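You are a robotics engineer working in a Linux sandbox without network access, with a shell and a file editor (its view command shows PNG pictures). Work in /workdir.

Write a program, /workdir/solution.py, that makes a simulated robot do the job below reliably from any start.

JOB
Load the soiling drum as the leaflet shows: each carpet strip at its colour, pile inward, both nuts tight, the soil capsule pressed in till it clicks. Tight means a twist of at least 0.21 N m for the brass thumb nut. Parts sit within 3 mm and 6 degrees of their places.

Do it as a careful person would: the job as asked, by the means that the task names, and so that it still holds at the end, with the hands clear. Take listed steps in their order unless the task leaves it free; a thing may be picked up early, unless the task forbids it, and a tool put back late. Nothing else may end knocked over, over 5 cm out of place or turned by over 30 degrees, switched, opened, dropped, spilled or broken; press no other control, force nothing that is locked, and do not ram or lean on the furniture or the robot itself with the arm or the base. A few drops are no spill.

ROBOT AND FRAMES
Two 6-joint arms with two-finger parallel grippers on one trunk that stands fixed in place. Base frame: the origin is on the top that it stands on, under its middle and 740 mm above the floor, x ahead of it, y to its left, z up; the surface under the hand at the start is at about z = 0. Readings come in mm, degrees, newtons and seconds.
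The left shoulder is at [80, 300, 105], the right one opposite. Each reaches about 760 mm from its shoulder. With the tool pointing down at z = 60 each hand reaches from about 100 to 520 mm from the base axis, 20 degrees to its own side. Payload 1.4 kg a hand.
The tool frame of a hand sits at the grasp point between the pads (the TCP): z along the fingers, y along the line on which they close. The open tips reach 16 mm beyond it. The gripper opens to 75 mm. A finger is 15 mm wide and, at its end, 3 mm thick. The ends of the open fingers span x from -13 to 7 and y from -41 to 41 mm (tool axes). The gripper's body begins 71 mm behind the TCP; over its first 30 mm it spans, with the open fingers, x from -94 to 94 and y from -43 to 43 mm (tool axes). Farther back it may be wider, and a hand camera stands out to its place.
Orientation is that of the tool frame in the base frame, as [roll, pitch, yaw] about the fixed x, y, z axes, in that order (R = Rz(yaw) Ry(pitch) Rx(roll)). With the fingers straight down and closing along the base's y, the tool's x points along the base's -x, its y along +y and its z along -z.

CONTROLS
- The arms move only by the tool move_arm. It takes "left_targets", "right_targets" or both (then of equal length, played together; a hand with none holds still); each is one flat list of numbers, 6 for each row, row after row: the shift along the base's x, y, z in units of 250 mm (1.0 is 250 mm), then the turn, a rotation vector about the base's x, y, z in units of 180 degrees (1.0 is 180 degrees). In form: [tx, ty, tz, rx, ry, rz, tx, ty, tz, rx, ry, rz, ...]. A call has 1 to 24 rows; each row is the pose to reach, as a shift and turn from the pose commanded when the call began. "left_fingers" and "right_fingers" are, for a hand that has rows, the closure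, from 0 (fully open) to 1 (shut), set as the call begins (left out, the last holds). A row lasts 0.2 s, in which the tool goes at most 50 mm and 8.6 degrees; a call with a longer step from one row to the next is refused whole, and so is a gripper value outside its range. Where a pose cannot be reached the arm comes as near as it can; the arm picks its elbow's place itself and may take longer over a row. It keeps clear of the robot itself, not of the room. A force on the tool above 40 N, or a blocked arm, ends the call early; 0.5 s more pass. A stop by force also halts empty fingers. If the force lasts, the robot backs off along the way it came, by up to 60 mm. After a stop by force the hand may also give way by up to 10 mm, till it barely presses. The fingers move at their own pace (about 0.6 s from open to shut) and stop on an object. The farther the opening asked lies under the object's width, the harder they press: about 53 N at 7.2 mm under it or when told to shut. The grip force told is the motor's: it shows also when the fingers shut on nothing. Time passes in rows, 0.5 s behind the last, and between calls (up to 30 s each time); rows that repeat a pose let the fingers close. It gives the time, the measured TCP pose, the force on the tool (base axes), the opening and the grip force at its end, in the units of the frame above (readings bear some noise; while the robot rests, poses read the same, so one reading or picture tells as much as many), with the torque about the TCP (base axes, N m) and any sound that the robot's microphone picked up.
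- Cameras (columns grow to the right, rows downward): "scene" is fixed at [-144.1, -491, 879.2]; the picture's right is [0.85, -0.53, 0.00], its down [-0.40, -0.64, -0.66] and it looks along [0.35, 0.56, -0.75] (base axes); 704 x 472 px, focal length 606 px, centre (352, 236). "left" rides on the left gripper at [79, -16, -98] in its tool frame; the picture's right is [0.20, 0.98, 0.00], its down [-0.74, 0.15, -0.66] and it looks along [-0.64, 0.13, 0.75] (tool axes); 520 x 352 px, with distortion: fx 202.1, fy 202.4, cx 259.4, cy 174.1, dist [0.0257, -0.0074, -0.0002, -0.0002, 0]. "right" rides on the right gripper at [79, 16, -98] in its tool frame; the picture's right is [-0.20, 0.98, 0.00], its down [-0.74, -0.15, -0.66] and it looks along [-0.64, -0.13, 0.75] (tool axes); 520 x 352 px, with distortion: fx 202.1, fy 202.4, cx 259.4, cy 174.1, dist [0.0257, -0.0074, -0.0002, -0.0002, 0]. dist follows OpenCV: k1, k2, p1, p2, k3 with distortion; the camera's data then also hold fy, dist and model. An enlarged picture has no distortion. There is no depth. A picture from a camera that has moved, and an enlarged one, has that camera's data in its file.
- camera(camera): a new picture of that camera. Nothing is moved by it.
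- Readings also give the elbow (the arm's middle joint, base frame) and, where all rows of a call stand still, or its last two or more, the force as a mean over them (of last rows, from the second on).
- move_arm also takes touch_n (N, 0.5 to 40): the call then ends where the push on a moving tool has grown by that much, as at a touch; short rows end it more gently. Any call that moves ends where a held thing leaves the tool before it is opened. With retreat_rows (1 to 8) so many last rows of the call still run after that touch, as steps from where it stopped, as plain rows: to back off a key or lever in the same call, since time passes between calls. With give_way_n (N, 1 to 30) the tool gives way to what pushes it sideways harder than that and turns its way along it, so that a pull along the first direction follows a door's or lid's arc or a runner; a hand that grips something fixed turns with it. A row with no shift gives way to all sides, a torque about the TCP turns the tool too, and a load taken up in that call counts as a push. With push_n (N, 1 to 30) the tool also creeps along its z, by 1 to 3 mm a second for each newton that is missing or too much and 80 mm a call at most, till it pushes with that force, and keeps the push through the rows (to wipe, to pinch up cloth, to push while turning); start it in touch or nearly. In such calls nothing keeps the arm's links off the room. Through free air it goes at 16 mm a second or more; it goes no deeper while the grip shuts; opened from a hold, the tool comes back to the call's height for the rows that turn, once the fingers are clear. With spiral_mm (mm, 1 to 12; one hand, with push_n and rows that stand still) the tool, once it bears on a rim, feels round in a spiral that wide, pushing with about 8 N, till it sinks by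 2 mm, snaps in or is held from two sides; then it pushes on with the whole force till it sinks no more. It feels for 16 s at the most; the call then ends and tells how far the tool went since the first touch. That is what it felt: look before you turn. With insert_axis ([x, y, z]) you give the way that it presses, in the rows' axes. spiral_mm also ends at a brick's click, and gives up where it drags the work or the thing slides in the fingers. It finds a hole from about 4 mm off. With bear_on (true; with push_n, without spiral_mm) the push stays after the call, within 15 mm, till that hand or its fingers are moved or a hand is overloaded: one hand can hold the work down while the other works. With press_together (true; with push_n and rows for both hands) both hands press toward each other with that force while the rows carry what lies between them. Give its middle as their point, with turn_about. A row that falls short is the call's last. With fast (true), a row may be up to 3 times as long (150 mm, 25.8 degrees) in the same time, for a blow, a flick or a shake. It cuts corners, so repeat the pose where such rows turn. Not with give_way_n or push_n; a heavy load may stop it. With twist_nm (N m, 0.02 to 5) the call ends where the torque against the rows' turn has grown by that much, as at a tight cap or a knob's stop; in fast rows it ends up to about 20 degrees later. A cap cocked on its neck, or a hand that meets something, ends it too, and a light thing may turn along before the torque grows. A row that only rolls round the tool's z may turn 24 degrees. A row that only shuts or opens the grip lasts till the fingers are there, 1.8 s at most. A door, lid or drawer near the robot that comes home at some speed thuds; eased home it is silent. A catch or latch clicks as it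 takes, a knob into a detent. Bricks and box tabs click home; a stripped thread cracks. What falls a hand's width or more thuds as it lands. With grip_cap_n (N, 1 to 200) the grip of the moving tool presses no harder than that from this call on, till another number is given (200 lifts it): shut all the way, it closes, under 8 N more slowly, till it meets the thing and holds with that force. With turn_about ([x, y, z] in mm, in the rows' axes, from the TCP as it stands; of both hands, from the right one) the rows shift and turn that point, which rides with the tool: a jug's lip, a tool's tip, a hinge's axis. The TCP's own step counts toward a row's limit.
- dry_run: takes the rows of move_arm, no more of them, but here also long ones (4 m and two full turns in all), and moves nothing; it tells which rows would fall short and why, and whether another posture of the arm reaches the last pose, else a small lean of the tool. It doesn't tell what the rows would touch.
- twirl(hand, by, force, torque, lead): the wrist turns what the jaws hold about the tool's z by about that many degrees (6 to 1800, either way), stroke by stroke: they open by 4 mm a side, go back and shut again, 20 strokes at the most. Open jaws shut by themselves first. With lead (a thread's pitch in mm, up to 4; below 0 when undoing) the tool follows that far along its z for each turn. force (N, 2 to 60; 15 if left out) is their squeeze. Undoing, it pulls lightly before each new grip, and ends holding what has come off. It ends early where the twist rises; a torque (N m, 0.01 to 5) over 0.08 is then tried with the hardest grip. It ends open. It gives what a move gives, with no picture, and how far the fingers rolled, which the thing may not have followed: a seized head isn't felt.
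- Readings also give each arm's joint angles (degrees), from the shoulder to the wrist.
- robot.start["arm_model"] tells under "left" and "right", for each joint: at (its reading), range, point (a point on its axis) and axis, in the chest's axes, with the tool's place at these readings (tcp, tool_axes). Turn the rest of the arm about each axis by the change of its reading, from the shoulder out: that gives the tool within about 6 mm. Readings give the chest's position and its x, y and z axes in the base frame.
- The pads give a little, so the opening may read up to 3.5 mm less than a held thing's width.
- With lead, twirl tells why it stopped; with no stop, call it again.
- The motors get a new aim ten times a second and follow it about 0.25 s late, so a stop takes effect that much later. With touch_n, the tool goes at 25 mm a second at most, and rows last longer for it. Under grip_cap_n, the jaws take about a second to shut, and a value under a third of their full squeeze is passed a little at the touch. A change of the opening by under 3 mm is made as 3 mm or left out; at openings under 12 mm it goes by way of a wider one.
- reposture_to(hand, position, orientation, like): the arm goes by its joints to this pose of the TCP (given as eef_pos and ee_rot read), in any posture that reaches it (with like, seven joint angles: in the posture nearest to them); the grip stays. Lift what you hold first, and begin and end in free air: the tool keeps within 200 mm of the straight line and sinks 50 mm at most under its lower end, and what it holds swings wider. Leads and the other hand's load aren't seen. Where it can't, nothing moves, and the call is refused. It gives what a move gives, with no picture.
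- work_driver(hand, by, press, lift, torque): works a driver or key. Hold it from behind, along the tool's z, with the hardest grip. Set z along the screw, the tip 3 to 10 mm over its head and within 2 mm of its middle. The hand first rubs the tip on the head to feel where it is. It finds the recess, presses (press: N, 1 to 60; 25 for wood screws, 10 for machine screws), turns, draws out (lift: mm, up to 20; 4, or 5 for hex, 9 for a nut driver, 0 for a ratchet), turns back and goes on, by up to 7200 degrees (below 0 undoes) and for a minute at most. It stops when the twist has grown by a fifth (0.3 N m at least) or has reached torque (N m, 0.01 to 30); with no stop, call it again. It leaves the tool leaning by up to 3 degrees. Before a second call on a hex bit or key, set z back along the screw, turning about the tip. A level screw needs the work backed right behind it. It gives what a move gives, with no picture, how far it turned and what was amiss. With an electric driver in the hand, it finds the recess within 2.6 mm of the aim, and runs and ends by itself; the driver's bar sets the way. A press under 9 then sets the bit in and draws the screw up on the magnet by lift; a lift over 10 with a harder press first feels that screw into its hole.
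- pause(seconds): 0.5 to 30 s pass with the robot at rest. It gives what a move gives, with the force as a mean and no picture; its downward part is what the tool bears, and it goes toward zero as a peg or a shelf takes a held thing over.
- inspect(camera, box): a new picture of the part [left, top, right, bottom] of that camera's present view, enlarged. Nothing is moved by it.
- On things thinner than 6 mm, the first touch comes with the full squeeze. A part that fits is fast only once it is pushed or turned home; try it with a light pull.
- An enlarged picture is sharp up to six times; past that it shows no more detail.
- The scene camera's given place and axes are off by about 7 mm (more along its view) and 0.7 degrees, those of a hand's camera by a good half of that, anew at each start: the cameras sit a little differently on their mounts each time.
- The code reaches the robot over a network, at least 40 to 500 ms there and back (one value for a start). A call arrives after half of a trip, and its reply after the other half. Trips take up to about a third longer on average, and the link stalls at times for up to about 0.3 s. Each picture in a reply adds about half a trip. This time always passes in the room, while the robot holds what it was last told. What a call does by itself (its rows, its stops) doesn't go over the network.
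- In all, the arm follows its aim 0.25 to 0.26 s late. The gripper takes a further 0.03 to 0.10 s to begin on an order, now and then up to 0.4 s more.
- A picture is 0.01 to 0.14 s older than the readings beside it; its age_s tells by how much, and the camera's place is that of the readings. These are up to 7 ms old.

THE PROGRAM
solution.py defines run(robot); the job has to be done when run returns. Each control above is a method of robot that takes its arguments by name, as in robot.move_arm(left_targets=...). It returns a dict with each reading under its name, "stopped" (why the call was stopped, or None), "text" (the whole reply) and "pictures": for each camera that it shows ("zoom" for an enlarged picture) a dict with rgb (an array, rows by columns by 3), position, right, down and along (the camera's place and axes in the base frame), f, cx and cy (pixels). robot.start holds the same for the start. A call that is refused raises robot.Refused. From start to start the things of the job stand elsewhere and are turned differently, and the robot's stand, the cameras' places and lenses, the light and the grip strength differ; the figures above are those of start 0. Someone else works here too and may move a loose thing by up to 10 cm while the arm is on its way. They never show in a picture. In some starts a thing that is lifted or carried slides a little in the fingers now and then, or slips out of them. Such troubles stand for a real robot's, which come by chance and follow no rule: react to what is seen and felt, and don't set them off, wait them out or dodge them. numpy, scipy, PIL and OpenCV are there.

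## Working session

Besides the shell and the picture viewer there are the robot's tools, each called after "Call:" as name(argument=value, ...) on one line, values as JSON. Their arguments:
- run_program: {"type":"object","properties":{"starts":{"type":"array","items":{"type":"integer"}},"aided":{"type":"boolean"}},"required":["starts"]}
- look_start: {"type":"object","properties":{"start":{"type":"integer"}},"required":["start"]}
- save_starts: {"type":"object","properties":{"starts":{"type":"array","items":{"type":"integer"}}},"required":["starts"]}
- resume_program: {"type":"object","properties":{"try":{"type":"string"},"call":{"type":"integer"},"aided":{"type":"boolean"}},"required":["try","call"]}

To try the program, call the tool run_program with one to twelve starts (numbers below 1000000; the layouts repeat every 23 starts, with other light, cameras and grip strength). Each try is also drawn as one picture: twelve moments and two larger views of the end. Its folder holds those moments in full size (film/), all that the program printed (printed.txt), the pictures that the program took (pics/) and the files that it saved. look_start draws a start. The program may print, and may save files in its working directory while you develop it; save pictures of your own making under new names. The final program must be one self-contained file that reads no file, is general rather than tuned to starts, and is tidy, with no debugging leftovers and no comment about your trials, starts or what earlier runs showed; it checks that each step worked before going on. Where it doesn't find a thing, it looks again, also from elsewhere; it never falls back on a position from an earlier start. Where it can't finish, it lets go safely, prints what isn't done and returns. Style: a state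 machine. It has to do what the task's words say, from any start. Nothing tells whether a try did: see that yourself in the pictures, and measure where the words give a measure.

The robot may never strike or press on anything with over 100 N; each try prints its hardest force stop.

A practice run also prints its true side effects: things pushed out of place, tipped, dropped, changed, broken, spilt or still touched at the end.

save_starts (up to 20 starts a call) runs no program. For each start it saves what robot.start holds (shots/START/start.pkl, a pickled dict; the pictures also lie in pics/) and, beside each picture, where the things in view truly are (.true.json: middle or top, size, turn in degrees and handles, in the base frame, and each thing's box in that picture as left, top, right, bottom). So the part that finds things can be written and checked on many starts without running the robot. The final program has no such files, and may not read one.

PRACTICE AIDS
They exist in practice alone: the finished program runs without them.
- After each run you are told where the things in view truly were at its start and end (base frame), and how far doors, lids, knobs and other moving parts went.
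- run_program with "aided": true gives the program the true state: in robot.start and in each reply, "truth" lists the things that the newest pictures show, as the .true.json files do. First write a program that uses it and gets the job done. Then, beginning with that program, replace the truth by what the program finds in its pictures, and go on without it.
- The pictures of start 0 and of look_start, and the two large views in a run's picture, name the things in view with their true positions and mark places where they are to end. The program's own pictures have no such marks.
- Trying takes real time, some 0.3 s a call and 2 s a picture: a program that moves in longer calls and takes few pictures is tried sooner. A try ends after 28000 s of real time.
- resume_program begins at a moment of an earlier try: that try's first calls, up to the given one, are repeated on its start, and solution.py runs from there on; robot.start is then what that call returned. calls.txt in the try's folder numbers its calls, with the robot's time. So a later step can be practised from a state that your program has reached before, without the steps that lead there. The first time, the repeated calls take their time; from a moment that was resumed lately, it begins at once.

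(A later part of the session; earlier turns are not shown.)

```bash
cd /workdir && grep -v '] stopped in' runs/022_start2/dbg.txt | cut -c1-200; ls runs/022_start2; cat src/10_geometry.py src/20_vision.py
```

```text
  [441 727s] hold [ 0.07  0.07 -0.25 -0.08  0.26 -0.15] 0.2722603689205583
   [443] stopped: stopped in row 7 (left hand): the torque grew by the amount asked; the commanded pose is now the measured one
  [445 736s] hold [ 0.3  -0.13 -0.74 -0.07  0.36 -0.23] 0.36993709785149087
   [447] stopped: stopped in row 7 (left hand): the torque grew by the amount asked; the commanded pose is now the measured one
  [447 741s] True
  [450 745s] [[-148.  -88.    2.  -88.    2. -118.]
 [ 173.  118.  175.   88.  178.  118.]]
  [450 745s] == find thumb nut 2
  [455 753s] fit thumb nut 2 [ 194.29 -144.62    0.41   -0.06   -0.      0.01] [-1.41  5.57  0.41] 67 0.73
  [455 753s] == pick thumb nut 2
  [459 761s] fit thumb nut 2 [ 195.95 -145.33    1.59   -0.05    0.06    0.07] [ 1.66 -0.71  1.59] 71 0.77
  [461 762s] fit thumb nut 2 [ 196.04 -144.58    2.39    0.01    0.12   -0.09] [0.1  0.75 2.39] 73 0.79
  [465 769s] take thumb nut 2 26.6 [-0.6  -0.28 -0.07 -0.12  0.24 -0.21]
  [466 770s] == place thumb nut 2
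  [469 775s] drum left [ 0.16 -0.73  0.52 -0.23 -0.27  0.05] 67 0.6 0.31
  [470 775s] drum left [21.4   6.96  0.34 -0.26 -1.62 -0.28] 29 0.23 0.59
thumb nut 2, place: the drum is not seen clearly
  [470 775s] == recover thumb nut 2
  [470 775s] == stop thumb nut 2
real 116 s cpu 2 s calls 471 robot 780 s
calls.txt
dbg.txt
film
film.png
log.pkl
ov_0455_0001.jpg
ov_0459_0002.jpg
ov_0461_0003.jpg
ov_0469_0004.jpg
ov_0470_0005.jpg
pics
printed.txt
solution.py
state_0450_find.pkl
state_0455_pick.pkl
state_0466_place.pkl
state_0470_recover.pkl
state_0470_stop.pkl
import copy

import cv2
import numpy as np
from scipy.optimize import least_squares
from scipy.spatial.transform import Rotation

# Lengths are in mm, angles in degrees, poses are 4 x 4 matrices.
# The world frame is the base frame, pinned to the drum once that has been found.

inv = np.linalg.inv
norm = np.linalg.norm
UP = np.array([0.0, 0.0, 1.0])


class Trouble(Exception):
    """A step did not work as planned."""


# ---------------------------------------------------------------- geometry

def pose(shift=(0, 0, 0), turn=(0, 0, 0)):
    """The pose with this origin and this rotation vector."""
    T = np.eye(4)
    T[:3, :3] = cv2.Rodrigues(np.radians(np.asarray(turn, float)))[0]
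    T[:3, 3] = shift
    return T


def rx(angle):
    return pose(turn=(angle, 0, 0))


def ry(angle):
    return pose(turn=(0, angle, 0))


def rz(angle):
    return pose(turn=(0, 0, angle))


def at(x=0.0, y=0.0, z=0.0):
    return pose((x, y, z))


def turn_of(R):
    return Rotation.from_matrix(R[:3, :3]).as_rotvec(degrees=True)


def gap(A, B):
    """Shift and turn, in world axes, that take pose A to pose B."""
    return np.r_[B[:3, 3] - A[:3, 3], turn_of(B[:3, :3] @ A[:3, :3].T)]


def nudged(T, step):
    """T shifted, and turned about its own origin, in world axes."""
    out = pose(turn=step[3:]) @ T
    out[:3, 3] = T[:3, 3] + step[:3]
    return out


def apply(T, points):
    return np.asarray(points, float) @ T[:3, :3].T + T[:3, 3]


def unit(v):
    v = np.asarray(v, float)
    return v / (norm(v, axis=-1, keepdims=True) + 1e-12)


def wrap(angle, period=360.0):
    return (angle + period / 2) % period - period / 2


def bearing(v):
    return np.degrees(np.arctan2(v[1], v[0]))


def heading(angle):
    return np.array([np.cos(np.radians(angle)), np.sin(np.radians(angle)), 0.0])


def tilt_of(T):
    return np.degrees(np.arccos(np.clip(abs(T[2, 2]), 0, 1)))


def upright(T):
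    """T with its z axis set straight up."""
    return pose(T[:3, 3]) @ rz(bearing(T[:3, 0]))


def grid(*axes):
    return np.stack(np.meshgrid(*axes, indexing="ij"), -1).reshape(-1, len(axes))


def span(half, step):
    n = int(np.ceil(half / step))
    return np.arange(-n, n + 1) * float(step)


FINGERS_DOWN = ry(180)
# ---------------------------------------------------------------- pictures and outlines
# An outline is an array of edge samples in a thing's own frame. Each row holds a point, the
# edge's direction, a direction to its inner side, and the colour that grows toward that side.

ANY = (0, 0, 0)
RED = (1, -1, 0)
YELLOW = (0.5, 0.5, -1)
WARM = (1, 0, -1)
TAN = (0.15, 0, -0.85)
GREEN = (-1, 1, 0)
BLUE = (-1, 0, 1)
DARK = (-0.33, -0.33, -0.33)
PALE = (0.33, 0.33, 0.33)


def samples(points, along, inward, colour):
    return np.hstack(np.broadcast_arrays(*[np.atleast_2d(np.asarray(a, float))
                                           for a in (points, along, inward, colour)]))


def placed(T, outline):
    R = T[:3, :3].T
    return samples(apply(T, outline[:, :3]), outline[:, 3:6] @ R, outline[:, 6:9] @ R, outline[:, 9:])


def line(a, b, inward, colour, count):
    a, b = np.array(a, float), np.array(b, float)
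    return samples(np.linspace(a, b, count), unit(b - a), inward, colour)


def spokes(count):
    return np.array([heading(a) for a in (np.arange(count) + 0.5) * 360 / count])


def circle(radius, z, colour, count, hollow=False):
    out = spokes(count)
    return samples(out * radius + UP * z, np.cross(UP, out), out if hollow else -out, colour)


def cylinder(eye, radius, bottom, top, colour, count, hollow=False, sides=0):
    """The silhouette of an upright cylinder, or of a bore, from an eye above it."""
    out = spokes(count)
    facing = (out @ eye > radius) != hollow
    rim = circle(radius, top, colour, count, hollow)
    rim[facing, 2] = bottom
    parts = [rim]
    if sides and norm(eye[:2]) > 2 * radius:
        for way in (-1, 1):
            n = heading(bearing(eye) + way * np.degrees(np.arccos(radius / norm(eye[:2]))))
            parts.append(line(n * radius + UP * (bottom + 2), n * radius + UP * (top - 2), -n, colour, sides))
    return np.vstack(parts)


def box(eye, low, high, colour):
    """The silhouette of a box."""
    corners = np.array([low, high], float)
    facing = np.array([eye < corners[0], eye > corners[1]])
    parts = []
    for axis, a, b in ((0, 1, 2), (1, 2, 0), (2, 0, 1)):
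        for i, j in grid((0, 1), (0, 1)):
            if facing[i, a] != facing[j, b]:
                ends = corners.mean(0) + 0.9 * (corners - corners.mean(0))
                ends[:, a], ends[:, b] = corners[i, a], corners[j, b]
                count = int(8 + np.ptp(ends[:, axis]) / 8)
                parts.append(line(*ends, corners.mean(0) - ends.mean(0), colour, count))
    return np.vstack(parts)


def beside(eye, outline, low, high):
    """The samples whose lines of sight miss this box."""
    depths = (np.array([low, high])[:, None] - eye) / (outline[:, :3] - eye + 1e-9)
    return outline[depths.min(0).max(1) > depths.max(0).min(1)]


def ball(eye, middle, radius, colour, count):
    ray = unit(eye - middle)
    a = unit(np.cross(ray, (0.1, 1, 0)))
    out = spokes(count)[:, :2] @ np.array([a, np.cross(ray, a)])
    sine = radius / norm(eye - middle)
    return samples(middle + radius * (out * np.sqrt(1 - sine ** 2) + ray * sine), np.cross(ray, out), -out, colour)


class View:
    """A picture with the pose of its camera."""

    def __init__(self, picture, T=None):
        self.image = picture["rgb"].astype(np.float32)
        self.size = np.array(self.image.shape[1::-1])
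        self.f = np.array([picture["f"], picture.get("fy", picture["f"])])
        self.centre = np.array([picture["cx"], picture["cy"]]) - 0.5
        self.dist = np.array(picture.get("dist", np.zeros(5)), float)
        if T is None:
            axes = np.array([picture["right"], picture["down"], picture["along"]]).T
            T = pose(picture["position"], turn_of(axes))
        self.T = T

    @property
    def eye(self):
        return self.T[:3, 3]

    def tints(self):
        """The same view with light and shade taken out."""
        view = copy.copy(self)
        smooth = cv2.GaussianBlur(self.image, (0, 0), 0.8)
        view.image = 300 * smooth / (smooth.sum(-1, keepdims=True) + 30)
        return view

    def project(self, points):
        local = (np.asarray(points, float) - self.eye) @ self.T[:3, :3]
        xy = local[..., :2] / np.maximum(local[..., 2:], 1.0)
        r2 = np.minimum((xy ** 2).sum(-1, keepdims=True), 3.5)
        return xy * (1 + self.dist[0] * r2 + self.dist[1] * r2 ** 2) * self.f + self.centre

    def rays(self, pixels):
        xy = (np.atleast_2d(pixels) - self.centre) / self.f
        r2 = (xy ** 2).sum(-1, keepdims=True)
        xy = xy / (1 + self.dist[0] * r2 + self.dist[1] * r2 ** 2)
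        return np.c_[xy, np.ones(len(xy))] @ self.T[:3, :3].T

    def on_level(self, pixels, z):
        """Where the rays through these pixels meet the height z."""
        rays = self.rays(pixels)
        return self.eye + rays * ((z - self.eye[2]) / np.minimum(rays[:, 2], -1e-3))[:, None]

    def scale(self, point):
        """Pixels to the millimetre at this point."""
        return self.f[0] / max((np.asarray(point) - self.eye) @ self.T[:3, 2], 1.0)

    def inside(self, pixels, margin=3):
        return ((pixels >= margin) & (pixels <= self.size - 1 - margin)).all(-1)

    def read(self, pixels, image=None, how=cv2.INTER_LINEAR):
        """The picture's values at these pixels."""
        image = self.image if image is None else image
        flat = np.clip(pixels, -9, 9999).reshape(-1, 2).astype(np.float32)
        block = np.resize(flat, (len(flat) // 512 + 1, 512, 2))
        values = cv2.remap(image, block, None, how, borderMode=cv2.BORDER_REPLICATE)
        return values.reshape(-1, *image.shape[2:])[:len(flat)].reshape(pixels.shape[:-1] + image.shape[2:])

    def normals(self, outline):
        """Pixels and inward picture normals of an outline in world axes."""
        pixels = self.project(outline[:, :3])
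        along = unit(self.project(outline[:, :3] + 0.1 * outline[:, 3:6]) - pixels)
        normal = along[:, ::-1] * (1, -1)
        inward = self.project(outline[:, :3] + 0.1 * outline[:, 6:9]) - pixels
        return pixels, normal * np.where((normal * inward).sum(1) < 0, -1, 1)[:, None]

    def edges(self, outline, reach, contrast):
        """The best edge within reach pixels of each sample: seen, found, its pixel, its normal."""
        pixels, normal = self.normals(outline)
        steps = span(reach + 1.5, 0.5)
        across = pixels[:, None] + normal[:, None] * steps[None, :, None]
        along = (normal[:, ::-1] * (1, -1))[:, None]
        profile = np.mean([self.read(across + along * k, how=cv2.INTER_CUBIC) for k in (-1.5, -0.5, 0.5, 1.5)], 0)
        rise = strength(profile[:, 4:] - profile[:, :-4], outline[:, None, 9:])
        steps = steps[2:-2]
        peak = (rise[:, 1:-1] >= rise[:, :-2]) & (rise[:, 1:-1] >= rise[:, 2:]) & (rise[:, 1:-1] > contrast)
        merit = np.where(peak, np.sqrt(np.abs(rise[:, 1:-1])) / (1 + (steps[1:-1] / reach) ** 2), 0)
        best = merit.argmax(1) + 1
        before, top, after = (rise[np.arange(len(best)), best + k] for k in (-1, 0, 1))
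        offset = steps[best] + 0.25 * (before - after) / np.minimum(before - 2 * top + after, -1e-6)
        seen = self.inside(pixels)
        return seen, seen & peak.any(1), pixels + normal * offset[:, None], normal


def strength(change, colour):
    return np.where(colour.any(-1), (change * colour).sum(-1), norm(change, axis=-1) * 0.6)


def search(view, shape, poses, step):
    """The one of these poses at which the shape's outline lies best on the picture's edges."""
    poses = np.array(poses)
    middle = poses[len(poses) // 2]
    outline = shape(apply(inv(middle), view.eye))
    blur = max(0.8, 0.5 * step * view.scale(middle[:3, 3]))
    smooth = cv2.GaussianBlur(view.image, (0, 0), blur)
    slope_x = cv2.Sobel(smooth, cv2.CV_32F, 1, 0, scale=blur * 2.5 / 8)
    slope_y = cv2.Sobel(smooth, cv2.CV_32F, 0, 1, scale=blur * 2.5 / 8)
    scores = []
    for batch in np.array_split(poses, len(poses) // 500 + 1):
        def pixels_of(points):
            return view.project(points @ batch[:, :3, :3].transpose(0, 2, 1) + batch[:, None, :3, 3])
        pixels = pixels_of(outline[:, :3])
        normal = unit(pixels_of(outline[:, :3] + outline[:, 3:6]) - pixels)[..., ::-1] * (1, -1)
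        inward = pixels_of(outline[:, :3] + 0.1 * outline[:, 6:9]) - pixels
        normal *= np.sign((normal * inward).sum(-1, keepdims=True))
        change = view.read(pixels, slope_x) * normal[..., :1] + view.read(pixels, slope_y) * normal[..., 1:]
        scores.append((np.tanh(strength(change, outline[:, 9:]) / 30) * view.inside(pixels)).mean(1))
    return poses[np.concatenate(scores).argmax()]


def around(T, step, x=0, y=0, z=0, yaws=(0,), rolls=(0,), pitches=(0,)):
    """Poses on a grid round T, in its own axes."""
    steps = grid(span(x, step), span(y, step), span(z, step), rolls, pitches, yaws)
    poses = np.tile(np.eye(4), (len(steps), 1, 1))
    poses[:, :3, :3] = Rotation.from_euler("xyz", steps[:, 3:], degrees=True).as_matrix()
    poses[:, :3, 3] = steps[:, :3]
    return T @ poses


class Fit:
    """A pose fitted to the edges in one or more pictures, held to a guess by its spread."""

    def __init__(self, sights, guess, spread, reaches=(2.0, 1.0, 0.5), start=None, contrast=8):
        self.T = guess if start is None else start
        firmness = 1 / np.array(spread, float) ** 2
        for reach in reaches:
            matches = [self._match(view, shape, reach, contrast) for view, shape in sights]
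            for _ in range(4):
                rows, errors, widths = (np.concatenate(a) for a in zip(*[self._errors(*m[1:]) for m in matches]))
                weights = 1 / (1 + (errors / widths) ** 2) ** 2
                off = inv(guess) @ self.T
                self.information = (rows.T * weights) @ rows + np.diag(firmness)
                pull = (rows.T * weights) @ errors + firmness * np.r_[off[:3, 3], turn_of(off)]
                step = -np.linalg.solve(self.information, pull)
                self.T = self.T @ pose(step[:3], step[3:])
        self.hits = int((np.abs(errors) < 1.5 * widths).sum())
        self.share = self.hits / max(sum(m[0] for m in matches), 1)

    def _match(self, view, shape, reach, contrast):
        outline = shape(apply(inv(self.T), view.eye))
        reach = max(1.5, reach * view.scale(apply(self.T, outline[:, :3].mean(0))))
        seen, found, pixels, normals = view.edges(placed(self.T, outline), reach, contrast)
        return seen.sum(), view, outline[found, :3], pixels[found], normals[found], 0.2 + reach / 4

    def _errors(self, view, points, pixels, normals, width):
        def error(shift):
            return ((view.project(apply(self.T, points + shift)) - pixels) * normals).sum(1)
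        errors = error(0)
        slope = np.stack([(error(0.01 * axis) - errors) / 0.01 for axis in np.eye(3)], 1)
        return np.c_[slope, np.radians(np.cross(points, slope))], errors, np.full(len(errors), width)

    def doubt(self, point=(0, 0, 0)):
        """How far this point of the thing would be off if the edges were off by a pixel."""
        lever = np.c_[np.eye(3), np.radians(np.cross(np.eye(3), point)).T]
        return float(np.sqrt(np.trace(lever @ inv(self.information) @ lever.T)))
```

```bash
cd /workdir && cat src/30_things.py src/40_arm.py
```

```text
# ---------------------------------------------------------------- the parts' shapes

FLANGE_Z, FLANGE_R, MARK_R = 78.0, 98.0, 85.6
FLOOR_Z, SLOT_R, GUIDE_Z, COLLAR_Z = 6.0, 55.3, 77.0, 81.5
STUD_R, STUD_TOP = 86.5, 122.0
STRIP_LENGTH, RACK_Z = 86.0, 91.0
TUMBLER_Z, CORE_R, BALL_R = 19.3, 16.0, 9.1
BALLS = np.array([UP * TUMBLER_Z + 14.5 * heading(60 * k) + UP * 10.25 * (-1) ** k for k in range(6)])
RING_INNER, RING_OUTER, RING_HEIGHT = 69.7, 79.8, 16.0
LID_R, LID_TOP, KNOB_R, KNOB_TOP = 97.8, 8.5, 18.0, 33.2
LID_Z = FLANGE_Z + RING_HEIGHT
NUT_R, KNURL_Z, NUT_HEIGHT = 13.7, 7.8, 20.0
HEAD_R, HEAD_HEIGHT, CAPSULE_LENGTH, HOLDER_Z = 13.0, 16.0, 60.0, 64.0
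RACK = {colour: [at(x, y, RACK_Z) for x in (46, 0, -46)] for colour, y in (("cream", 90), ("red", 0))}


def finger_shape(opening):
    def shape(eye):
        parts = []
        for way in (-1, 1):
            def point(thickness, z):
                return 6, way * (opening / 2 + thickness), z
            parts += [line(point(3.4, 12), point(7.1, -9), (0, -way, 0), DARK, 14),
                      line(point(8.5, -14), point(12.6, -24), (0, -way, 0), DARK, 8),
                      line(point(1.5, 15.6), point(2.1, 15.6), -UP, DARK, 4)]
        return np.vstack(parts)
    return shape


def drum_outline():
    """The flange's rim and its six marks. The drum's x axis points at a cream mark."""
    parts = [circle(FLANGE_R, FLANGE_Z, ANY, 72)]
    for k in range(6):
        colour = RED if k % 2 else YELLOW
        for way in (-1, 1):
            sides = [line((5 * way, -14.5, 0), (5 * way, 14.5, 0), (-way, 0, 0), colour, 10),
                     line((-3, 17 * way, 0), (3, 17 * way, 0), (0, -way, 0), colour, 4)]
            parts.append(placed(rz(60 * k) @ at(MARK_R, 0, FLANGE_Z), np.vstack(sides)))
    return np.vstack(parts)


DRUM_OUTLINE = drum_outline()


def drum_shape(eye):
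    return DRUM_OUTLINE


def ringed_drum_shape(eye):
    """The drum with its studs, less what the seal ring hides."""
    points = DRUM_OUTLINE[:, :3]
    shares = np.linspace(0, RING_HEIGHT, 5)[:, None, None] / (eye[2] - FLANGE_Z)
    clear = norm((points + shares * (eye - points))[..., :2], axis=-1).min(0) > RING_OUTER + 2
    return np.vstack([DRUM_OUTLINE[clear], studs_shape(eye)])


def stud_shape(eye):
    stud = cylinder(eye, 3.0, FLANGE_Z + 6, STUD_TOP - 1, ANY, 8, sides=10)
    return stud[stud[:, 2] > FLANGE_Z + 6]


def studs_shape(eye):
    return np.vstack([placed(at(0, y), stud_shape(eye - (0, y, 0))) for y in (-STUD_R, STUD_R)])


def strip_edge_shape(eye):
    """A strip seen edge on. Its origin is the middle of the backing's top, x points the way the pile faces."""
    near = np.sign(eye[1])
    parts = [line((-1, 25 * near, -STRIP_LENGTH), (1, 25 * near, -STRIP_LENGTH), UP, WARM, 10),
             line((3, 19 * near, 3 - STRIP_LENGTH), (7, 19 * near, 3 - STRIP_LENGTH), UP, WARM, 3),
             line((3, -19.5 * near, -2.5), (7, -19.5 * near, -2.5), -UP, WARM, 4),
             line((-1.5, 23 * near, 0), (-1.5, 9 * near, 0), (1, 0, 0), WARM, 5)]
    for x in (-1.5, 1.5):
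        parts.append(line((x, 25 * near, 1 - STRIP_LENGTH), (x, 25 * near, -3), (-x, 0, 0), WARM, 14))
    if eye[0] > 0:
        parts.append(line((-1, -25 * near, 0), (1, -25 * near, 0), -UP, WARM, 6))
    else:
        parts += [line((-1.5, 22 * near, -STRIP_LENGTH), (-1.5, -22 * near, -STRIP_LENGTH), (1, 0, 0), WARM, 8),
                  line((9, 19 * near, 6 - STRIP_LENGTH), (9, 19 * near, -6), (-1, 0, 0), WARM, 8)]
    return np.vstack(parts)


def strip_top_shape(eye):
    parts = []
    for way in (-1, 1):
        parts.append(line((-1, 25 * way, 0), (1, 25 * way, 0), (0, -way, 0), WARM, 4))
    z = 0 if eye[0] > 0 else FLANGE_Z - FLOOR_Z - STRIP_LENGTH
    return np.vstack(parts + [line((-1.5, -20, z), (-1.5, 20, z), (1, 0, 0), WARM, 10)])


def strip_face_shape(eye):
    """The upper part of a strip, seen from before or behind."""
    far = -1.5 * np.sign(eye[0])
    parts = [line((far, -23, 0), (far, 23, 0), (-far, 0, 0), WARM, 12)]
    for way in (-1, 1):
        x = far if eye[1] * way > 25 else -far
        parts.append(line((x, 25 * way, -2), (x, 25 * way, -30), (0, -way, 0), TAN, 8))
    return np.vstack(parts)


def pile_colour(view, T):
    """The colour of the pile of the strip at T, or None."""
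    red, green, blue = np.median(view.read(view.project(apply(T, grid((3, 5, 7), span(16, 2), (-2,))))), 0)
    if red < 1.25 * blue:
        return None
    return "red" if red - green > 1.8 * (green - blue) else "cream"


def rack_outline():
    """The six strips' backings and the red piles. The rack's x axis points the way the piles face."""
    parts = []
    for colour, places in RACK.items():
        for T in places:
            edges = [line((-1.5, -22, 0), (-1.5, 22, 0), -UP, ANY, 6)]
            for way in (-1, 1):
                edges.append(line((0, 25 * way, -3), (0, 25 * way, -36), (0, -way, 0), TAN, 4))
                if colour == "red":
                    edges.append(line((5, 20 * way, -5), (5, 20 * way, -30), (0, -way, 0), RED, 2))
            parts.append(placed(T, np.vstack(edges)))
    return np.vstack(parts)


RACK_OUTLINE = rack_outline()


def rack_shape(eye):
    return RACK_OUTLINE


def tumbler_shape(eye):
    """The tumbler's balls. It stands on three; its x axis points at one of the upper ones."""
    parts = []
    for middle in BALLS:
        rim = ball(eye, middle, BALL_R, YELLOW, 20)
        rays = unit(rim[:, :3] - eye)
        for other, radius in [(UP * TUMBLER_Z, CORE_R)] + [(b, BALL_R - 0.1) for b in BALLS]:
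            covered = norm(np.cross(rays, other - eye), axis=1) < radius
            if radius == CORE_R:
                covered &= norm(rim[:, :3] - eye, axis=1) > norm(other - eye) - 14
            rim, rays = rim[~covered], rays[~covered]
        parts.append(rim)
    return np.vstack(parts)


def ring_shape(eye):
    return np.vstack([cylinder(eye, RING_OUTER, 1, RING_HEIGHT - 1, RED, 60),
                      cylinder(eye, RING_INNER, 1, RING_HEIGHT - 1, RED, 60, hollow=True)])


def knob_shape(eye):
    return cylinder(eye, KNOB_R, LID_TOP, KNOB_TOP, DARK, 36, sides=6)


def holes_shape(eye):
    """The rims of the lid's holes, which lie on its y axis."""
    rims = np.vstack([circle(6.2, LID_TOP, ANY, 20), circle(3.9, LID_TOP, ANY, 12)])
    return np.vstack([placed(at(0, y), rims) for y in (-STUD_R, STUD_R)])


def lid_body_shape(eye):
    return np.vstack([knob_shape(eye), circle(LID_R, 1.3, ANY, 60), circle(LID_R, LID_TOP, ANY, 60)])


def lid_shape(eye):
    return np.vstack([lid_body_shape(eye), holes_shape(eye)])


def nut_shape(eye):
    bore = circle(3.3, NUT_HEIGHT - 0.9, ANY, 16)
    return np.vstack([cylinder(eye, NUT_R, KNURL_Z, NUT_HEIGHT - 0.2, YELLOW, 60), bore, circle(4.2, NUT_HEIGHT, ANY, 16)])


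def capsule_shape(eye):
    """The capsule's green head. The origin is the middle of its top."""
    return cylinder(eye, HEAD_R, -HEAD_HEIGHT, -0.7, GREEN, 48, sides=3)


# ---------------------------------------------------------------- finding things by colour

HUES = {"red": (-22, 11), "orange": (8, 29), "yellow": (29, 64), "green": (85, 170)}


def colour_mask(view, name, saturation=0.42, value=45):
    hsv = cv2.cvtColor(cv2.GaussianBlur(view.image, (0, 0), 0.8), cv2.COLOR_RGB2HSV)
    low, high = HUES[name]
    return ((hsv[..., 0] - low) % 360 < high - low) & (hsv[..., 1] > saturation) & (hsv[..., 2] > value)


def dark_mask(view):
    grey = cv2.GaussianBlur(view.image, (0, 0), 0.8).max(-1)
    return grey < 0.55 * np.median(grey[:len(grey) // 2])


def merged(mask, pixels):
    return cv2.morphologyEx(mask.astype(np.uint8), cv2.MORPH_CLOSE, np.ones((pixels, pixels), np.uint8))


def blobs(view, mask, z, least, most):
    """The mask's patches as points at the height z, those with a face between least and most mm2."""
    count, labels, stats, middles = cv2.connectedComponentsWithStats(mask.astype(np.uint8))
    found = []
    for i in range(1, count):
        middle = view.on_level(middles[i], z)[0]
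        face = stats[i, cv2.CC_STAT_AREA] / view.scale(middle) ** 2
        if least < face < most and stats[i, cv2.CC_STAT_AREA] > 8 and on_bench(middle):
            found.append(view.on_level(np.argwhere(labels == i)[:, ::-1], z))
    return found


def on_bench(point):
    """Whether a point lies in the part of the top that the arms can work on."""
    return 20 < point[0] < 600 and min(norm(point[:2] - (60, 300)), norm(point[:2] - (60, -300))) < 600


def find_drum(view):
    """Each red patch may be a mark; the drum is where rim and marks then fit."""
    fits = []
    for patch in blobs(view, colour_mask(view, "red"), FLANGE_Z, 90, 600):
        middle = patch.mean(0)
        across = bearing(np.linalg.eigh(np.cov(patch[:, :2].T))[1][:, 0])
        for yaw in (across, across + 180):
            poses = [pose(view.eye + (middle - view.eye) * (1 + further)) @ rz(yaw + turn)
                     @ pose(turn=(roll, pitch, 0)) @ at(MARK_R, 0, -FLANGE_Z)
                     for further, turn, roll, pitch in grid(span(0.18, 0.03), span(12, 3), span(3, 3), span(6, 3))]
            start = search(view, drum_shape, poses, 4.0)
            fits.append(Fit([(view, drum_shape)], start, (20, 20, 20, 3, 3, 5), (6, 4, 3, 1.5, 1)))
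    fits = [fit for fit in fits if fit.share > 0.5 and fit.hits > 100 and tilt_of(fit.T) < 10]
    return max(fits, key=lambda fit: fit.hits).T if fits else None


def find_rack(view):
    """The largest red patch is the row of red strips."""
    patches = blobs(view, colour_mask(view, "red", value=25), RACK_Z - 20, 700, 9000)
    if not patches:
        return None
    middle = max(patches, key=len).mean(0)
    coarse = search(view, rack_shape, around(at(*middle[:2]), 5, 55, 55, 0, span(178, 5)), 5)
    fine = search(view, rack_shape, around(coarse, 2, 10, 6, 8, span(4, 2)), 2)
    fit = Fit([(view, rack_shape)], fine, (10, 10, 5, 1, 1, 3), (4, 3, 2))
    dbg('rack', P6(coarse), P6(fit.T), fit.hits, fit.share)
    return fit.T if fit.share > 0.55 and fit.hits > 50 else None
# ---------------------------------------------------------------- arms

JOINTS = [0, 1, 3, 4, 5, 6]
FULL_OPENING = 75.0
FINGERTIP = 16.0
SAFE_Z = 160.0


def rodrigues(axis, angles):
    """Rotations about one axis, one for each angle."""
    K = np.cross(np.eye(3), axis)
    a = np.radians(angles)[:, None, None]
    return np.eye(3) + np.sin(a) * K + (1 - np.cos(a)) * (K @ K)


class Chain:
    """An arm's kinematics as the robot tells them."""

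    def __init__(self, model, chest):
        self.home = np.array(model["at"])[JOINTS]
        self.limits = np.array(model["range"])[JOINTS]
        self.points = np.array(model["point"])[JOINTS] + chest
        self.axes = unit(np.array(model["axis"])[JOINTS])
        self.tool = pose(np.array(model["tcp"]) + chest, turn_of(np.array(model["tool_axes"]).T))

    def forward(self, q):
        """Tool poses and Jacobians for rows of joint angles."""
        T = np.tile(np.eye(4), (len(q), 1, 1))
        axes, points = [], []
        for i, (axis, point) in enumerate(zip(self.axes, self.points)):
            axes.append(T[:, :3, :3] @ axis)
            points.append(T[:, :3, :3] @ point + T[:, :3, 3])
            link = np.tile(np.eye(4), (len(q), 1, 1))
            link[:, :3, :3] = rodrigues(axis, q[:, i] - self.home[i])
            link[:, :3, 3] = point - link[:, :3, :3] @ point
            T = T @ link
        T = T @ self.tool
        axes, points = np.stack(axes, 2), np.stack(points, 2)
        return T, np.concatenate([np.radians(np.cross(axes, T[:, :3, 3:] - points, axis=1)), axes], 1)

    def solve(self, target, q, forward=None):
        """Joint angles for a pose, searched from q, or None."""
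        for _ in range(30):
            T, J = (a[0] for a in (forward or self.forward)(q[None]))
            error = gap(T, target)
            if np.abs(error).max() < 0.01:
                return q
            step = np.linalg.solve(J.T @ J + 1e-3 * np.eye(6), J.T @ error)
            q = q + step * min(1, 25 / np.abs(step).max())
        return None


class Arm:
    """One arm. Its poses are true ones: the readings corrected by what its camera has seen."""

    # Spread of the error terms: joint offsets, stand, tool offset, camera turn, sag and play.
    SPREAD = np.r_[[2.0] * 6, [15.0] * 3, [1.2] * 3, [1.2] * 3, [0.5] * 3, [0.3] * 4, [0.15] * 6]

    def __init__(self, rig, side):
        self.rig, self.side = rig, side
        start = rig.reply
        self.chain = Chain(start["arm_model"][side], np.array(start["chest position"]))
        self.foot = self.chain.points[0] * (1, 1, 0)
        self.terms = np.zeros(len(self.SPREAD))
        self.sightings = []
        self.fix = np.eye(4)
        self.play = np.zeros(6)
        self.q = self.chain.home
        self.update()
        self.optics = start["pictures"][side]
        self.mount = inv(self.reading) @ View(self.optics).T

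    # ---- readings and the error model

    def update(self):
        reply = self.rig.reply
        turn = Rotation.from_euler("xyz", reply[self.side + "_ee_rot"], degrees=True)
        self.reading = pose(reply[self.side + "_eef_pos"], turn.as_rotvec(degrees=True))
        q = np.array(reply[self.side + "_joint angles"])[JOINTS]
        refined = self.chain.solve(self.reading, q)
        q = q if refined is None else refined
        self.play = np.clip(self.play + (q - self.q) / 0.15, -1, 1)
        self.q = q
        self.width = reply[self.side + "_width"]
        self.force = np.array(reply[self.side + "_wrist_force"])

    def model(self, q, play=0.0, terms=None):
        """True tool poses, and Jacobians, for rows of joint readings."""
        terms = self.terms if terms is None else terms
        J = self.chain.forward(q)[1]
        sag = J[:, 2] * np.r_[0, terms[18:22], 0]
        T = self.chain.forward(q + terms[:6] + sag + terms[22:] * play)[0]
        stand = pose(self.foot + terms[6:9], terms[9:12]) @ pose(-self.foot)
        return stand @ T @ pose(terms[12:15]), J

    def lens(self, terms=None):
        """The camera's pose in the tool frame."""
        turn = (self.terms if terms is None else terms)[15:18]
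        return pose((6, 0, 5), turn) @ pose((-6, 0, -5)) @ self.mount

    @property
    def tool(self):
        return self.fix @ self.model(self.q[None], self.play)[0][0]

    @property
    def camera(self):
        return self.tool @ self.lens()

    def sighted(self, camera, learn):
        """Take the camera's true pose, as found from the drum, for this posture."""
        if learn and all(np.abs(self.q - q).max() > 3 for q, _, _ in self.sightings):
            self.sightings.append((self.q, self.play, camera))
            self.calibrate()
        self.fix = camera @ inv(self.model(self.q[None], self.play)[0][0] @ self.lens())

    def calibrate(self):
        q, play, cameras = (np.array(a) for a in zip(*self.sightings))
        focus = inv(self.mount) @ at(z=50)

        def misfit(terms):
            off = inv(cameras @ focus) @ self.model(q, play, terms)[0] @ self.lens(terms) @ focus
            turn = Rotation.from_matrix(off[:, :3, :3]).as_rotvec(degrees=True)
            error = np.c_[off[:, :3, 3] / 0.4, turn / 0.2]
            return np.r_[(error / (1 + (error / 4) ** 2) ** 0.25).ravel(), terms / self.SPREAD]

        self.terms = least_squares(misfit, self.terms, x_scale=self.SPREAD, max_nfev=8).x

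    # ---- planning

    def joints_for(self, target, margin=2.5, near=None):
        """The joint readings at which the tool truly has this pose, or None."""
        if near is None:
            near = self.chain.home.copy()
            azimuth = bearing(target[:3, 3] - self.foot)
            near[0] += azimuth * self.chain.axes[0, 2]
            near[5] += wrap(bearing(-target[:3, 0]) - azimuth) * np.sign(self.chain.axes[5, 2])
        q = self.chain.solve(inv(self.fix) @ target, near, self.model)
        low, high = self.chain.limits.T
        return q if q is not None and (q > low + margin).all() and (q < high - margin).all() else None

    def reaches(self, *targets, margin=2.5):
        return all(self.joints_for(T, margin) is not None for T in targets)

    def azimuth(self, point):
        return bearing(np.asarray(point) - self.foot)

    def leaned(self, point, yaw, lean):
        """The pose at point with the fingers down, turned by yaw, leaning away from the shoulder."""
        return pose(point, -lean * heading(self.azimuth(point) + 90)) @ rz(yaw) @ FINGERS_DOWN

    def station(self, inward, radius, z, lean):
        """A pose at this radius from the foot, swung toward the other arm by inward."""
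        yaw = -inward * np.sign(self.foot[1])
        return self.leaned(self.foot + radius * heading(yaw) + UP * z, yaw, lean)

    def eased(self, T, pivot=None, margin=3.0):
        """T with as little extra lean, about the pivot, as the wrist needs."""
        pivot = T[:3, 3] if pivot is None else pivot
        for lean in [*range(8), *range(8, 61, 3)]:
            leaning = pose(pivot, -lean * heading(self.azimuth(pivot) + 90)) @ pose(-pivot) @ T
            if self.reaches(leaning, margin=margin):
                return leaning
        raise Trouble("a place is out of the %s arm's reach" % self.side)

    def raised(self, T, z):
        return self.eased(at(z=z - T[2, 3]) @ T)

    # ---- moving

    def send(self, rows, **options):
        """Play rows of shifts and turns, counted from the present command."""
        rows = np.asarray(rows, float) / ([250.0] * 3 + [180.0] * 3)
        return self.rig.call("move_arm", **{self.side + "_targets": rows.ravel().tolist()}, **options)

    def follow(self, joints, **options):
        """Pass through these joint readings. True if nothing stopped the arm."""
        path = self.chain.forward(np.array(joints))[0]
        origin = self.chain.forward(self.q[None])[0][0]
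        for first in range(0, len(path), 23):
            part = path[first:first + 23]
            if self.send([gap(origin, T) for T in [*part, part[-1]]], **options)["stopped"]:
                return False
            origin = part[-1]
        return True

    def travel(self, *targets, stride=38.0):
        """Swing by the joints through these poses."""
        joints, q = [], self.q
        for target in targets:
            goal = self.joints_for(target, 1.0)
            if goal is None:
                raise Trouble("a pose is out of the %s arm's reach" % self.side)
            fine = np.linspace(q, goal, 41)
            path = self.chain.forward(fine)[0]
            steps = np.array([gap(a, b) for a, b in zip(path, path[1:])])
            pace = np.maximum(norm(steps[:, :3], axis=1) / stride, norm(steps[:, 3:], axis=1) / 7.5).max()
            joints += list(np.linspace(q, goal, int(pace * 40) + 2)[1:])
            q = goal
        far = norm(gap(self.tool, targets[-1])[:3]) > 100
        if not self.follow(joints):
            raise Trouble("the %s arm was stopped on its way" % self.side)
        if far:
            self.fix = np.eye(4)

    def glide(self, target, stride=15.0, **options):
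        """Go to a pose in a straight line. True if nothing stopped the arm."""
        now = self.fix @ self.model(self.q[None])[0][0]
        step = gap(self.tool, target)
        count = int(max(norm(step[:3]) / stride, norm(step[3:]) / 5)) + 1
        joints = [self.q]
        for i in range(1, count + 1):
            joints.append(self.joints_for(nudged(now, step * i / count), -1.0, joints[-1]))
            if joints[-1] is None:
                raise Trouble("a line is out of the %s arm's reach" % self.side)
        return self.follow(joints[1:], **options)

    def settle(self, target, within=1.0, tries=4):
        """Glide to a pose and take out what friction leaves, by the readings."""
        for i in range(tries):
            error = gap(self.tool, target)
            if norm(error[:3]) < within and norm(error[3:]) < 0.6 * within:
                break
            if not self.glide(nudged(self.tool, error * (0.75 if i else 1.0))):
                raise Trouble("the %s hand met something" % self.side)

    def lower(self, target, stride=5.0, touch=8.0):
        """Go down to a pose, ready to meet something. Returns how far the hand stays above it."""
        for attempt in range(4):
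            before = self.tool[2, 3]
            # The joints' friction can pass for a touch, but then the hand gets further at the next attempt.
            if self.glide(target, stride, touch_n=touch) or (attempt and before - self.tool[2, 3] < 2):
                break
            if self.tool[2, 3] - target[2, 3] < 2:
                break
        return self.tool[2, 3] - target[2, 3]

    def rise(self, z=SAFE_Z):
        """Go straight up to at least this height."""
        if self.tool[2, 3] < z - 3:
            self.glide(self.raised(self.tool, z), 20)

    def shift(self, step, **options):
        return self.glide(nudged(self.tool, np.r_[step, 0, 0, 0]), **options)

    def roll(self, angle, stride=22.0, **options):
        """Turn about the tool's z, clockwise seen from behind. Returns how far the hand turned."""
        count, before = int(abs(angle) / stride) + 1, self.reading
        steps = [*range(1, count + 1), count]
        self.send([np.r_[0, 0, 0, before[:3, 2] * angle * i / count] for i in steps], **options)
        return wrap(bearing((inv(before) @ self.reading)[:3, 0]) - angle / 2) + angle / 2

    def grip(self, opening, force=200.0):
        closure = float(np.clip(1 - opening / FULL_OPENING, 0, 1))
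        self.send(np.zeros((5, 6)), grip_cap_n=force, **{self.side + "_fingers": closure})
        return self.width

    # ---- looking

    def look(self, points=None, most=4.0):
        """A picture of the hand's camera, enlarged round these points if there are any."""
        plain = View(self.optics, self.camera)
        if points is not None:
            pixels = np.clip(plain.project(points), 0, plain.size)
            low, high = pixels.min(0), pixels.max(0)
            zoom = min(most, (plain.size / (high - low + 1)).min())
            if zoom > 1.2:
                half = plain.size / zoom / 2
                middle = np.clip((low + high) / 2, half, plain.size - half)
                box = np.round(np.r_[middle - half, middle + half]).astype(int).tolist()
                return View(self.rig.robot.inspect(camera=self.side, box=box)["pictures"]["zoom"], plain.T)
        return View(self.rig.robot.camera(camera=self.side)["pictures"][self.side], plain.T)

    def find_fingers(self):
        """Measure where the camera sits from the outline of the fingertips. True if they were seen."""
        sights = []
        for opening in (20, FULL_OPENING):
            shape = finger_shape(self.grip(opening))
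            view = self.look(apply(self.tool, grid((6,), (-60, 60), (-25, 20))))
            view.T = self.mount
            sights.append((view, shape))
        start = search(*sights[0], around(np.eye(4), 1.5, 9, 9, 9), 1.5)
        fit = Fit(sights, np.eye(4), (5, 5, 5, 0.5, 0.5, 0.5), (3, 2, 1, 0.5, 0.3), start)
        dbg('fingers', self.side, P6(fit.T), fit.share)
        if fit.share > 0.7:
            self.mount = inv(fit.T) @ self.mount
        return fit.share > 0.7


class Rig:
    """The robot: its calls and its arms."""

    def __init__(self, robot):
        self.robot = robot
        self.reply = robot.start
        self.left, self.right = Arm(self, "left"), Arm(self, "right")

    def call(self, name, **arguments):
        try:
            self.reply = getattr(self.robot, name)(**arguments)
        except self.robot.Refused as refusal:
            raise Trouble("%s was refused: %s" % (name, refusal))
        self.left.update()
        self.right.update()
        return self.reply
```

```bash
cd /workdir && cat src/50_bench.py src/52_strip.py
```

```text
# ---------------------------------------------------------------- the bench

# Viewpoints: swing toward the other arm, radius, height, lean.
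SCANS = [(45, 180, 190, 16), (5, 180, 190, 16), (80, 180, 190, 16), (-35, 180, 190, 16),
         (60, 140, 150, 5), (10, 140, 150, 5), (-35, 260, 200, 22), (20, 280, 200, 22), (60, 280, 200, 22)]
PARKED = (-20, 180, 200, 20)

# Postures over the drum that calibrate an arm: roll, distance short of the middle, height, lean.
POSTURES = {"left": [(0, 20, 190, 12), (-70, 0, 180, 10), (30, -50, 165, 8), (80, 0, 175, 8), (0, 80, 160, 10)],
            "right": [(0, 110, 180, 20), (-50, 40, 160, 22), (50, 40, 160, 22), (0, 30, 160, 24)]}


# Corners of a finger in the tool frame: x, its thickness there, z.
GRIPPER = [(6, 4, 16), (-8, 4, 16), (6, 13, -24), (-36, 13, -26), (-62, 16, -39), (6, 20, -60), (-94, 20, -65)]


class Bench(Rig):
    """The robot with what it knows of the drum."""

    def __init__(self, robot):
        super().__init__(robot)
        self.drum = None
        self.rack = None
        self.shape = drum_shape

    def park(self, arm):
        arm.rise()
        target = arm.eased(arm.station(*PARKED))
        if norm(gap(arm.tool, target)[:3]) > 40:
            arm.travel(target)

    def take_over(self, arm):
        """Get the other arm out of this one's way."""
        self.park(self.right if arm is self.left else self.left)

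    def clearance(self, arm, T, opening):
        """How far the gripper at T stays from the drum, the rack, the mast and the arm's own foot."""
        points = [(x, way * (opening / 2 + thick), z) for way in (-1, 1) for x, thick, z in GRIPPER]
        points = apply(T, np.vstack([points, arm.mount[:3, 3] + grid((-14, 14), (-14, 14), (-14, 14))]))
        posts = [(self.drum[:3, 3], FLANGE_R + 2, 135), (arm.foot, 60, 170), (np.zeros(3), 55, 60), (np.zeros(3), 30, 400)]
        posts += [(apply(self.rack @ place, (0, 0, 0)), 45, 35) for places in RACK.values() for place in places]
        return min(np.maximum(norm(points[:, :2] - middle[:2], axis=1) - radius, points[:, 2] - top).min()
                   for middle, radius, top in posts)

    def scan(self, arm, toward=None):
        """Pictures from one viewpoint after another, beginning with those that face this point."""
        stations = [arm.eased(arm.station(*station)) for station in SCANS]
        if toward is not None:
            stations.sort(key=lambda T: norm(apply(T, (0, 0, 250))[:2] - toward[:2]))
        arm.rise()
        for station in stations:
            arm.travel(station)
            yield arm.look()

    def find_fingers(self, arm):
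        for inward in (60, 20, 85):
            arm.travel(arm.station(inward, 170, 150, 5))
            if arm.find_fingers():
                return self.park(arm)
        raise Trouble("the %s fingers are not seen clearly" % arm.side)

    def find_drum(self):
        for view in self.scan(self.left):
            T = find_drum(view)
            if T is not None:
                dbg('found', P6(T))
                self.drum = at(z=-T[2, 3]) @ upright(T)
                self.left.sighted(self.drum @ inv(T) @ view.T, False)
                return
        raise Trouble("the drum is not found")

    def sight_drum(self, arm, learn=False):
        """Look at the drum and correct the arm's pose by it. Returns the view."""
        for wide in (not arm.sightings, True):
            view = arm.look(apply(self.drum, spokes(12) * (FLANGE_R + (40 if wide else 10)) + UP * FLANGE_Z))
            start = self.drum
            if wide:
                start = search(view, self.shape, around(self.drum, 4, 40, 40, 20, span(4, 4)), 4)
            fit = Fit([(view, self.shape)], self.drum, (20, 20, 20, 4, 4, 4), (6, 3, 1.5, 0.8, 0.5), start)
            dbg('drum', arm.side, gap(self.drum, fit.T), fit.hits, round(fit.share, 2), round(fit.doubt((0, 0, 78)), 2))
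            if fit.hits > 70 and fit.share > 0.45:
                view.T = self.drum @ inv(fit.T) @ view.T
                arm.sighted(view.T, learn)
                return view
        raise Trouble("the drum is not seen clearly")

    def overview(self, roll=0):
        """Look down into the drum with the left hand. Returns the view."""
        arm, middle = self.left, self.drum[:3, 3]
        self.take_over(arm)
        arm.rise()
        yaw = arm.azimuth(middle) + roll
        arm.travel(arm.eased(arm.leaned(middle + 25 * heading(yaw) + UP * SAFE_Z, yaw, 0)))
        return self.sight_drum(arm)

    def watch(self):
        """Look at the drum with the left hand from aside, clear of the right hand's way. Returns the view."""
        arm, middle = self.left, self.drum[:3, 3]
        yaw = arm.azimuth(middle) - 25
        target = arm.eased(pinch(middle - 110 * heading(yaw) + UP * 240, yaw, 30, 0))
        if norm(gap(arm.tool, target)[:3]) > 15:
            arm.rise()
            arm.travel(target)
            arm.grip(FULL_OPENING)
        return self.sight_drum(arm)

    def calibrate(self, arm):
        middle = self.drum[:3, 3]
        azimuth = arm.azimuth(middle)
        views = []
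        for roll, back, z, lean in POSTURES[arm.side]:
            arm.travel(arm.eased(arm.leaned(middle - back * heading(azimuth) + UP * z, azimuth + roll, lean)))
            views.append(self.sight_drum(arm, True))
        dbg(arm.terms)
        return views

    def find_studs(self, views):
        """The marks repeat after a third of a turn; the studs tell which way the drum stands."""
        fits = [Fit([(view, studs_shape) for view in views], self.drum @ rz(a), [0.3] * 6, (1.5, 1))
                for a in (0, 120, 240)]
        dbg('studs', [fit.hits for fit in fits])
        self.drum = self.drum @ rz(120 * np.argmax([fit.hits for fit in fits]))

    def find_rack(self):
        for view in self.scan(self.left):
            rack = find_rack(view)
            if rack is not None:
                self.rack = upright(rack)
                return
        raise Trouble("the strips are not found")
# ---------------------------------------------------------------- the parts

def pinch(point, yaw, lean, depth=12.0):
    """The tool pose that pinches this point, heading yaw, the fingers leaning forward."""
    return pose(point) @ rz(yaw) @ ry(-lean) @ FINGERS_DOWN @ at(z=-depth)


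class Part:
    """Something to be found, picked up, put in its place and checked."""

    name = ""
    widths = (0, 0)

    def __init__(self, bench, arm):
        self.bench, self.arm = bench, arm
        self.lying = None
        self.held = None
        self.picked_at = None

    @property
    def carried(self):
        return self.arm.tool @ self.held

    def in_hand(self):
        return self.held is not None and self.widths[0] < self.arm.width < self.widths[1]

    def take(self, grasp, force=200.0):
        """Come down on the part with this grasp, given in its own frame, and shut the fingers."""
        arm, target = self.arm, self.lying @ grasp
        arm.settle(at(z=16) @ target, 1.5, 2)
        if arm.lower(target) > 5:
            raise Trouble("the fingers met something")
        arm.settle(target, 1.2, 2)
        arm.grip(0, force)
        dbg('take', self.name, arm.width, gap(target, arm.tool))
        self.held, self.picked_at = inv(grasp), arm.tool
        if not self.in_hand():
            raise Trouble("the grip missed")

    def insert(self, mouth, depth, hover=4.0):
        """Bring the part's foot from over the height mouth to depth below it, feeling round if it is held up."""
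        arm = self.arm
        arm.glide(self.over(mouth + hover + 4))
        arm.settle(self.over(mouth + hover), 0.6, 3)
        dbg('aim', gap(self.over(mouth + hover), arm.tool))
        lag = arm.lower(self.over(mouth - depth), 3, 6)
        dbg('lag', lag, arm.force)
        if lag > depth / 2:
            height = arm.tool[2, 3]
            for aside in ((2, 0), (0, 2), (-2, 0), (0, -2), (3, 2), (-2, 3), (-3, -2), (2, -3)):
                arm.glide(self.over(mouth - 4, aside))
                dbg('wiggle', gap(self.over(mouth), arm.tool), arm.force)
                if arm.tool[2, 3] < height - 2.5:
                    break
            lag = arm.lower(self.over(mouth - depth), 3, 6)
            dbg('lag', lag, arm.force)
        return lag < depth / 2

    def secure(self):
        """Make the part fast in its place."""

    def let_go(self, spread=8.0):
        self.arm.grip(self.arm.width + spread)
        self.held = None


class Strip(Part):
    widths = (7.5, 12.5)
    LEAN = 15.0

    def __init__(self, bench, colour, index):
        super().__init__(bench, bench.left)
        self.name = "%s strip %d" % (colour, index + 1)
        self.colour, self.index = colour, index
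        azimuth = self.arm.azimuth(bench.drum[:3, 3])
        slots = [bench.drum @ rz(a + 60 * (colour == "red")) @ at(SLOT_R, 0, FLOOR_Z + STRIP_LENGTH) @ rz(180)
                 for a in (0, 120, 240)]
        self.slot = sorted(slots, key=lambda T: -T[:3, 1] @ heading(azimuth))[index]
        way = np.sign(self.slot[:3, 1] @ heading(azimuth))
        self.grasp = pinch((4, 0, -8), 90 * way, self.LEAN)

    def find(self):
        bench, arm = self.bench, self.arm
        if bench.rack is None:
            bench.find_rack()
        places = sorted((bench.rack @ T for T in RACK[self.colour]), key=lambda T: -norm(T[:3, 3] - arm.foot))
        guess = places[self.index]
        azimuth = arm.azimuth(guess[:3, 3])
        for turn in (0, 25, -25):
            yaw = azimuth + wrap(bearing(guess[:3, 0]) - azimuth, 180) + turn
            arm.travel(arm.eased(pinch(guess[:3, 3] + UP * 62, yaw, 10)))
            if turn == 0:
                arm.grip(32)
            view = arm.look(apply(guess, grid((-20, 20), (-45, 45), (-40, 10))))
            start = search(view, strip_face_shape, around(guess, 1.5, 9, 12, 0, span(4, 4)), 1.5)
            fit = Fit([(view, strip_face_shape)], guess, (5, 5, 0.5, 1, 1.5, 3), (2, 1, 0.6), start)
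            dbg('strip', P6(inv(guess) @ fit.T), fit.share, pile_colour(view, fit.T))
            if fit.share > 0.6 and pile_colour(view, fit.T) == self.colour:
                self.lying = upright(fit.T)
                return
        raise Trouble("it is not in the rack")

    def pick(self):
        arm = self.arm
        arm.travel(arm.eased(at(z=40) @ self.lying @ self.grasp))
        self.take(self.grasp)
        arm.shift(UP * 40)
        arm.rise(185)

    def over(self, z, aside=(0, 0)):
        """The tool pose that has the strip's foot at the height z over its slot."""
        strip = self.slot @ at(*aside, z - FLOOR_Z)
        return self.arm.eased(strip @ inv(self.held), apply(strip, -UP * STRIP_LENGTH), 1.5)

    def measure(self):
        """See how the strip sits in the fingers."""
        arm, guess = self.arm, self.arm.tool @ inv(self.grasp)
        view = arm.look(apply(self.carried, grid((-10, 20), (-33, 33), (-94, 5)))).tints()
        poses = around(self.carried, 1.5, 0, 6, 9, rolls=span(12, 1), pitches=span(2, 1))
        start = search(view, strip_edge_shape, poses, 1.0)
        fit = Fit([(view, strip_edge_shape)], guess, (0.5, 2, 3, 4, 1.5, 0.5), (2, 1, 0.5), start, 4)
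        dbg('held', P6(inv(guess) @ fit.T), apply(inv(guess) @ fit.T, (0, 0, -86)), round(fit.share, 2), arm.width)
        if fit.share > 0.45:
            self.held = inv(arm.tool) @ fit.T

    def enter(self):
        """Set the strip's foot into the mouth of its slot. True if it went in."""
        arm = self.arm
        arm.glide(self.over(GUIDE_Z + 8))
        arm.settle(self.over(GUIDE_Z + 5), 0.6, 3)
        dbg('aim', P6(inv(self.slot) @ self.carried @ at(z=-86)))
        lag = arm.lower(self.over(GUIDE_Z - 7), 3, 6)
        dbg('lag', lag, arm.force)
        if lag > 3.5:
            now = arm.tool
            for aside in ((1.5, 0), (0, 1.8), (-1.5, 0), (0, -1.8)):
                arm.glide(self.over(GUIDE_Z - 4, aside))
                dbg('wiggle', P6(inv(self.slot) @ self.carried @ at(z=-86)), arm.force)
                if arm.tool[2, 3] < now[2, 3] - 2:
                    break
            lag = arm.lower(self.over(GUIDE_Z - 9), 3, 6)
            dbg('lag', lag, arm.force)
        return lag < 3.5

    def place(self):
        arm = self.arm
        arm.travel(arm.raised(arm.tool, 222), self.over(STUD_TOP + 10))
        for _ in range(4):
            arm.glide(self.over(GUIDE_Z + 16))
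            self.bench.sight_drum(arm, True)
            self.measure()
            if self.enter():
                break
        else:
            raise Trouble("it does not enter its slot")
        tip_over_foot = apply(inv(self.held), UP * FINGERTIP)[2] + STRIP_LENGTH
        for z in (45, max(FLOOR_Z + 1.5, COLLAR_Z + 0.5 - tip_over_foot)):
            lag = arm.lower(self.over(z))
            dbg('down', z, lag, arm.force)
            if lag > 6:
                raise Trouble("it sticks in its slot")
        self.let_go()
        arm.shift(UP * 45)

    def check(self):
        view = self.bench.sight_drum(self.arm)
        view = self.arm.look(apply(self.slot, grid((-15, 20), (-35, 35), (-10, 10))))
        fit = Fit([(view.tints(), strip_top_shape)], self.slot, (0.7, 0.7, 4, 0.3, 0.3, 0.5), (3, 1.5, 0.8), contrast=4)
        off = inv(self.slot) @ fit.T
        dbg('check', P6(off), fit.share, pile_colour(view, fit.T))
        self.arm.rise()
        return fit.share > 0.5 and norm(off[:3, 3]) < 4
```

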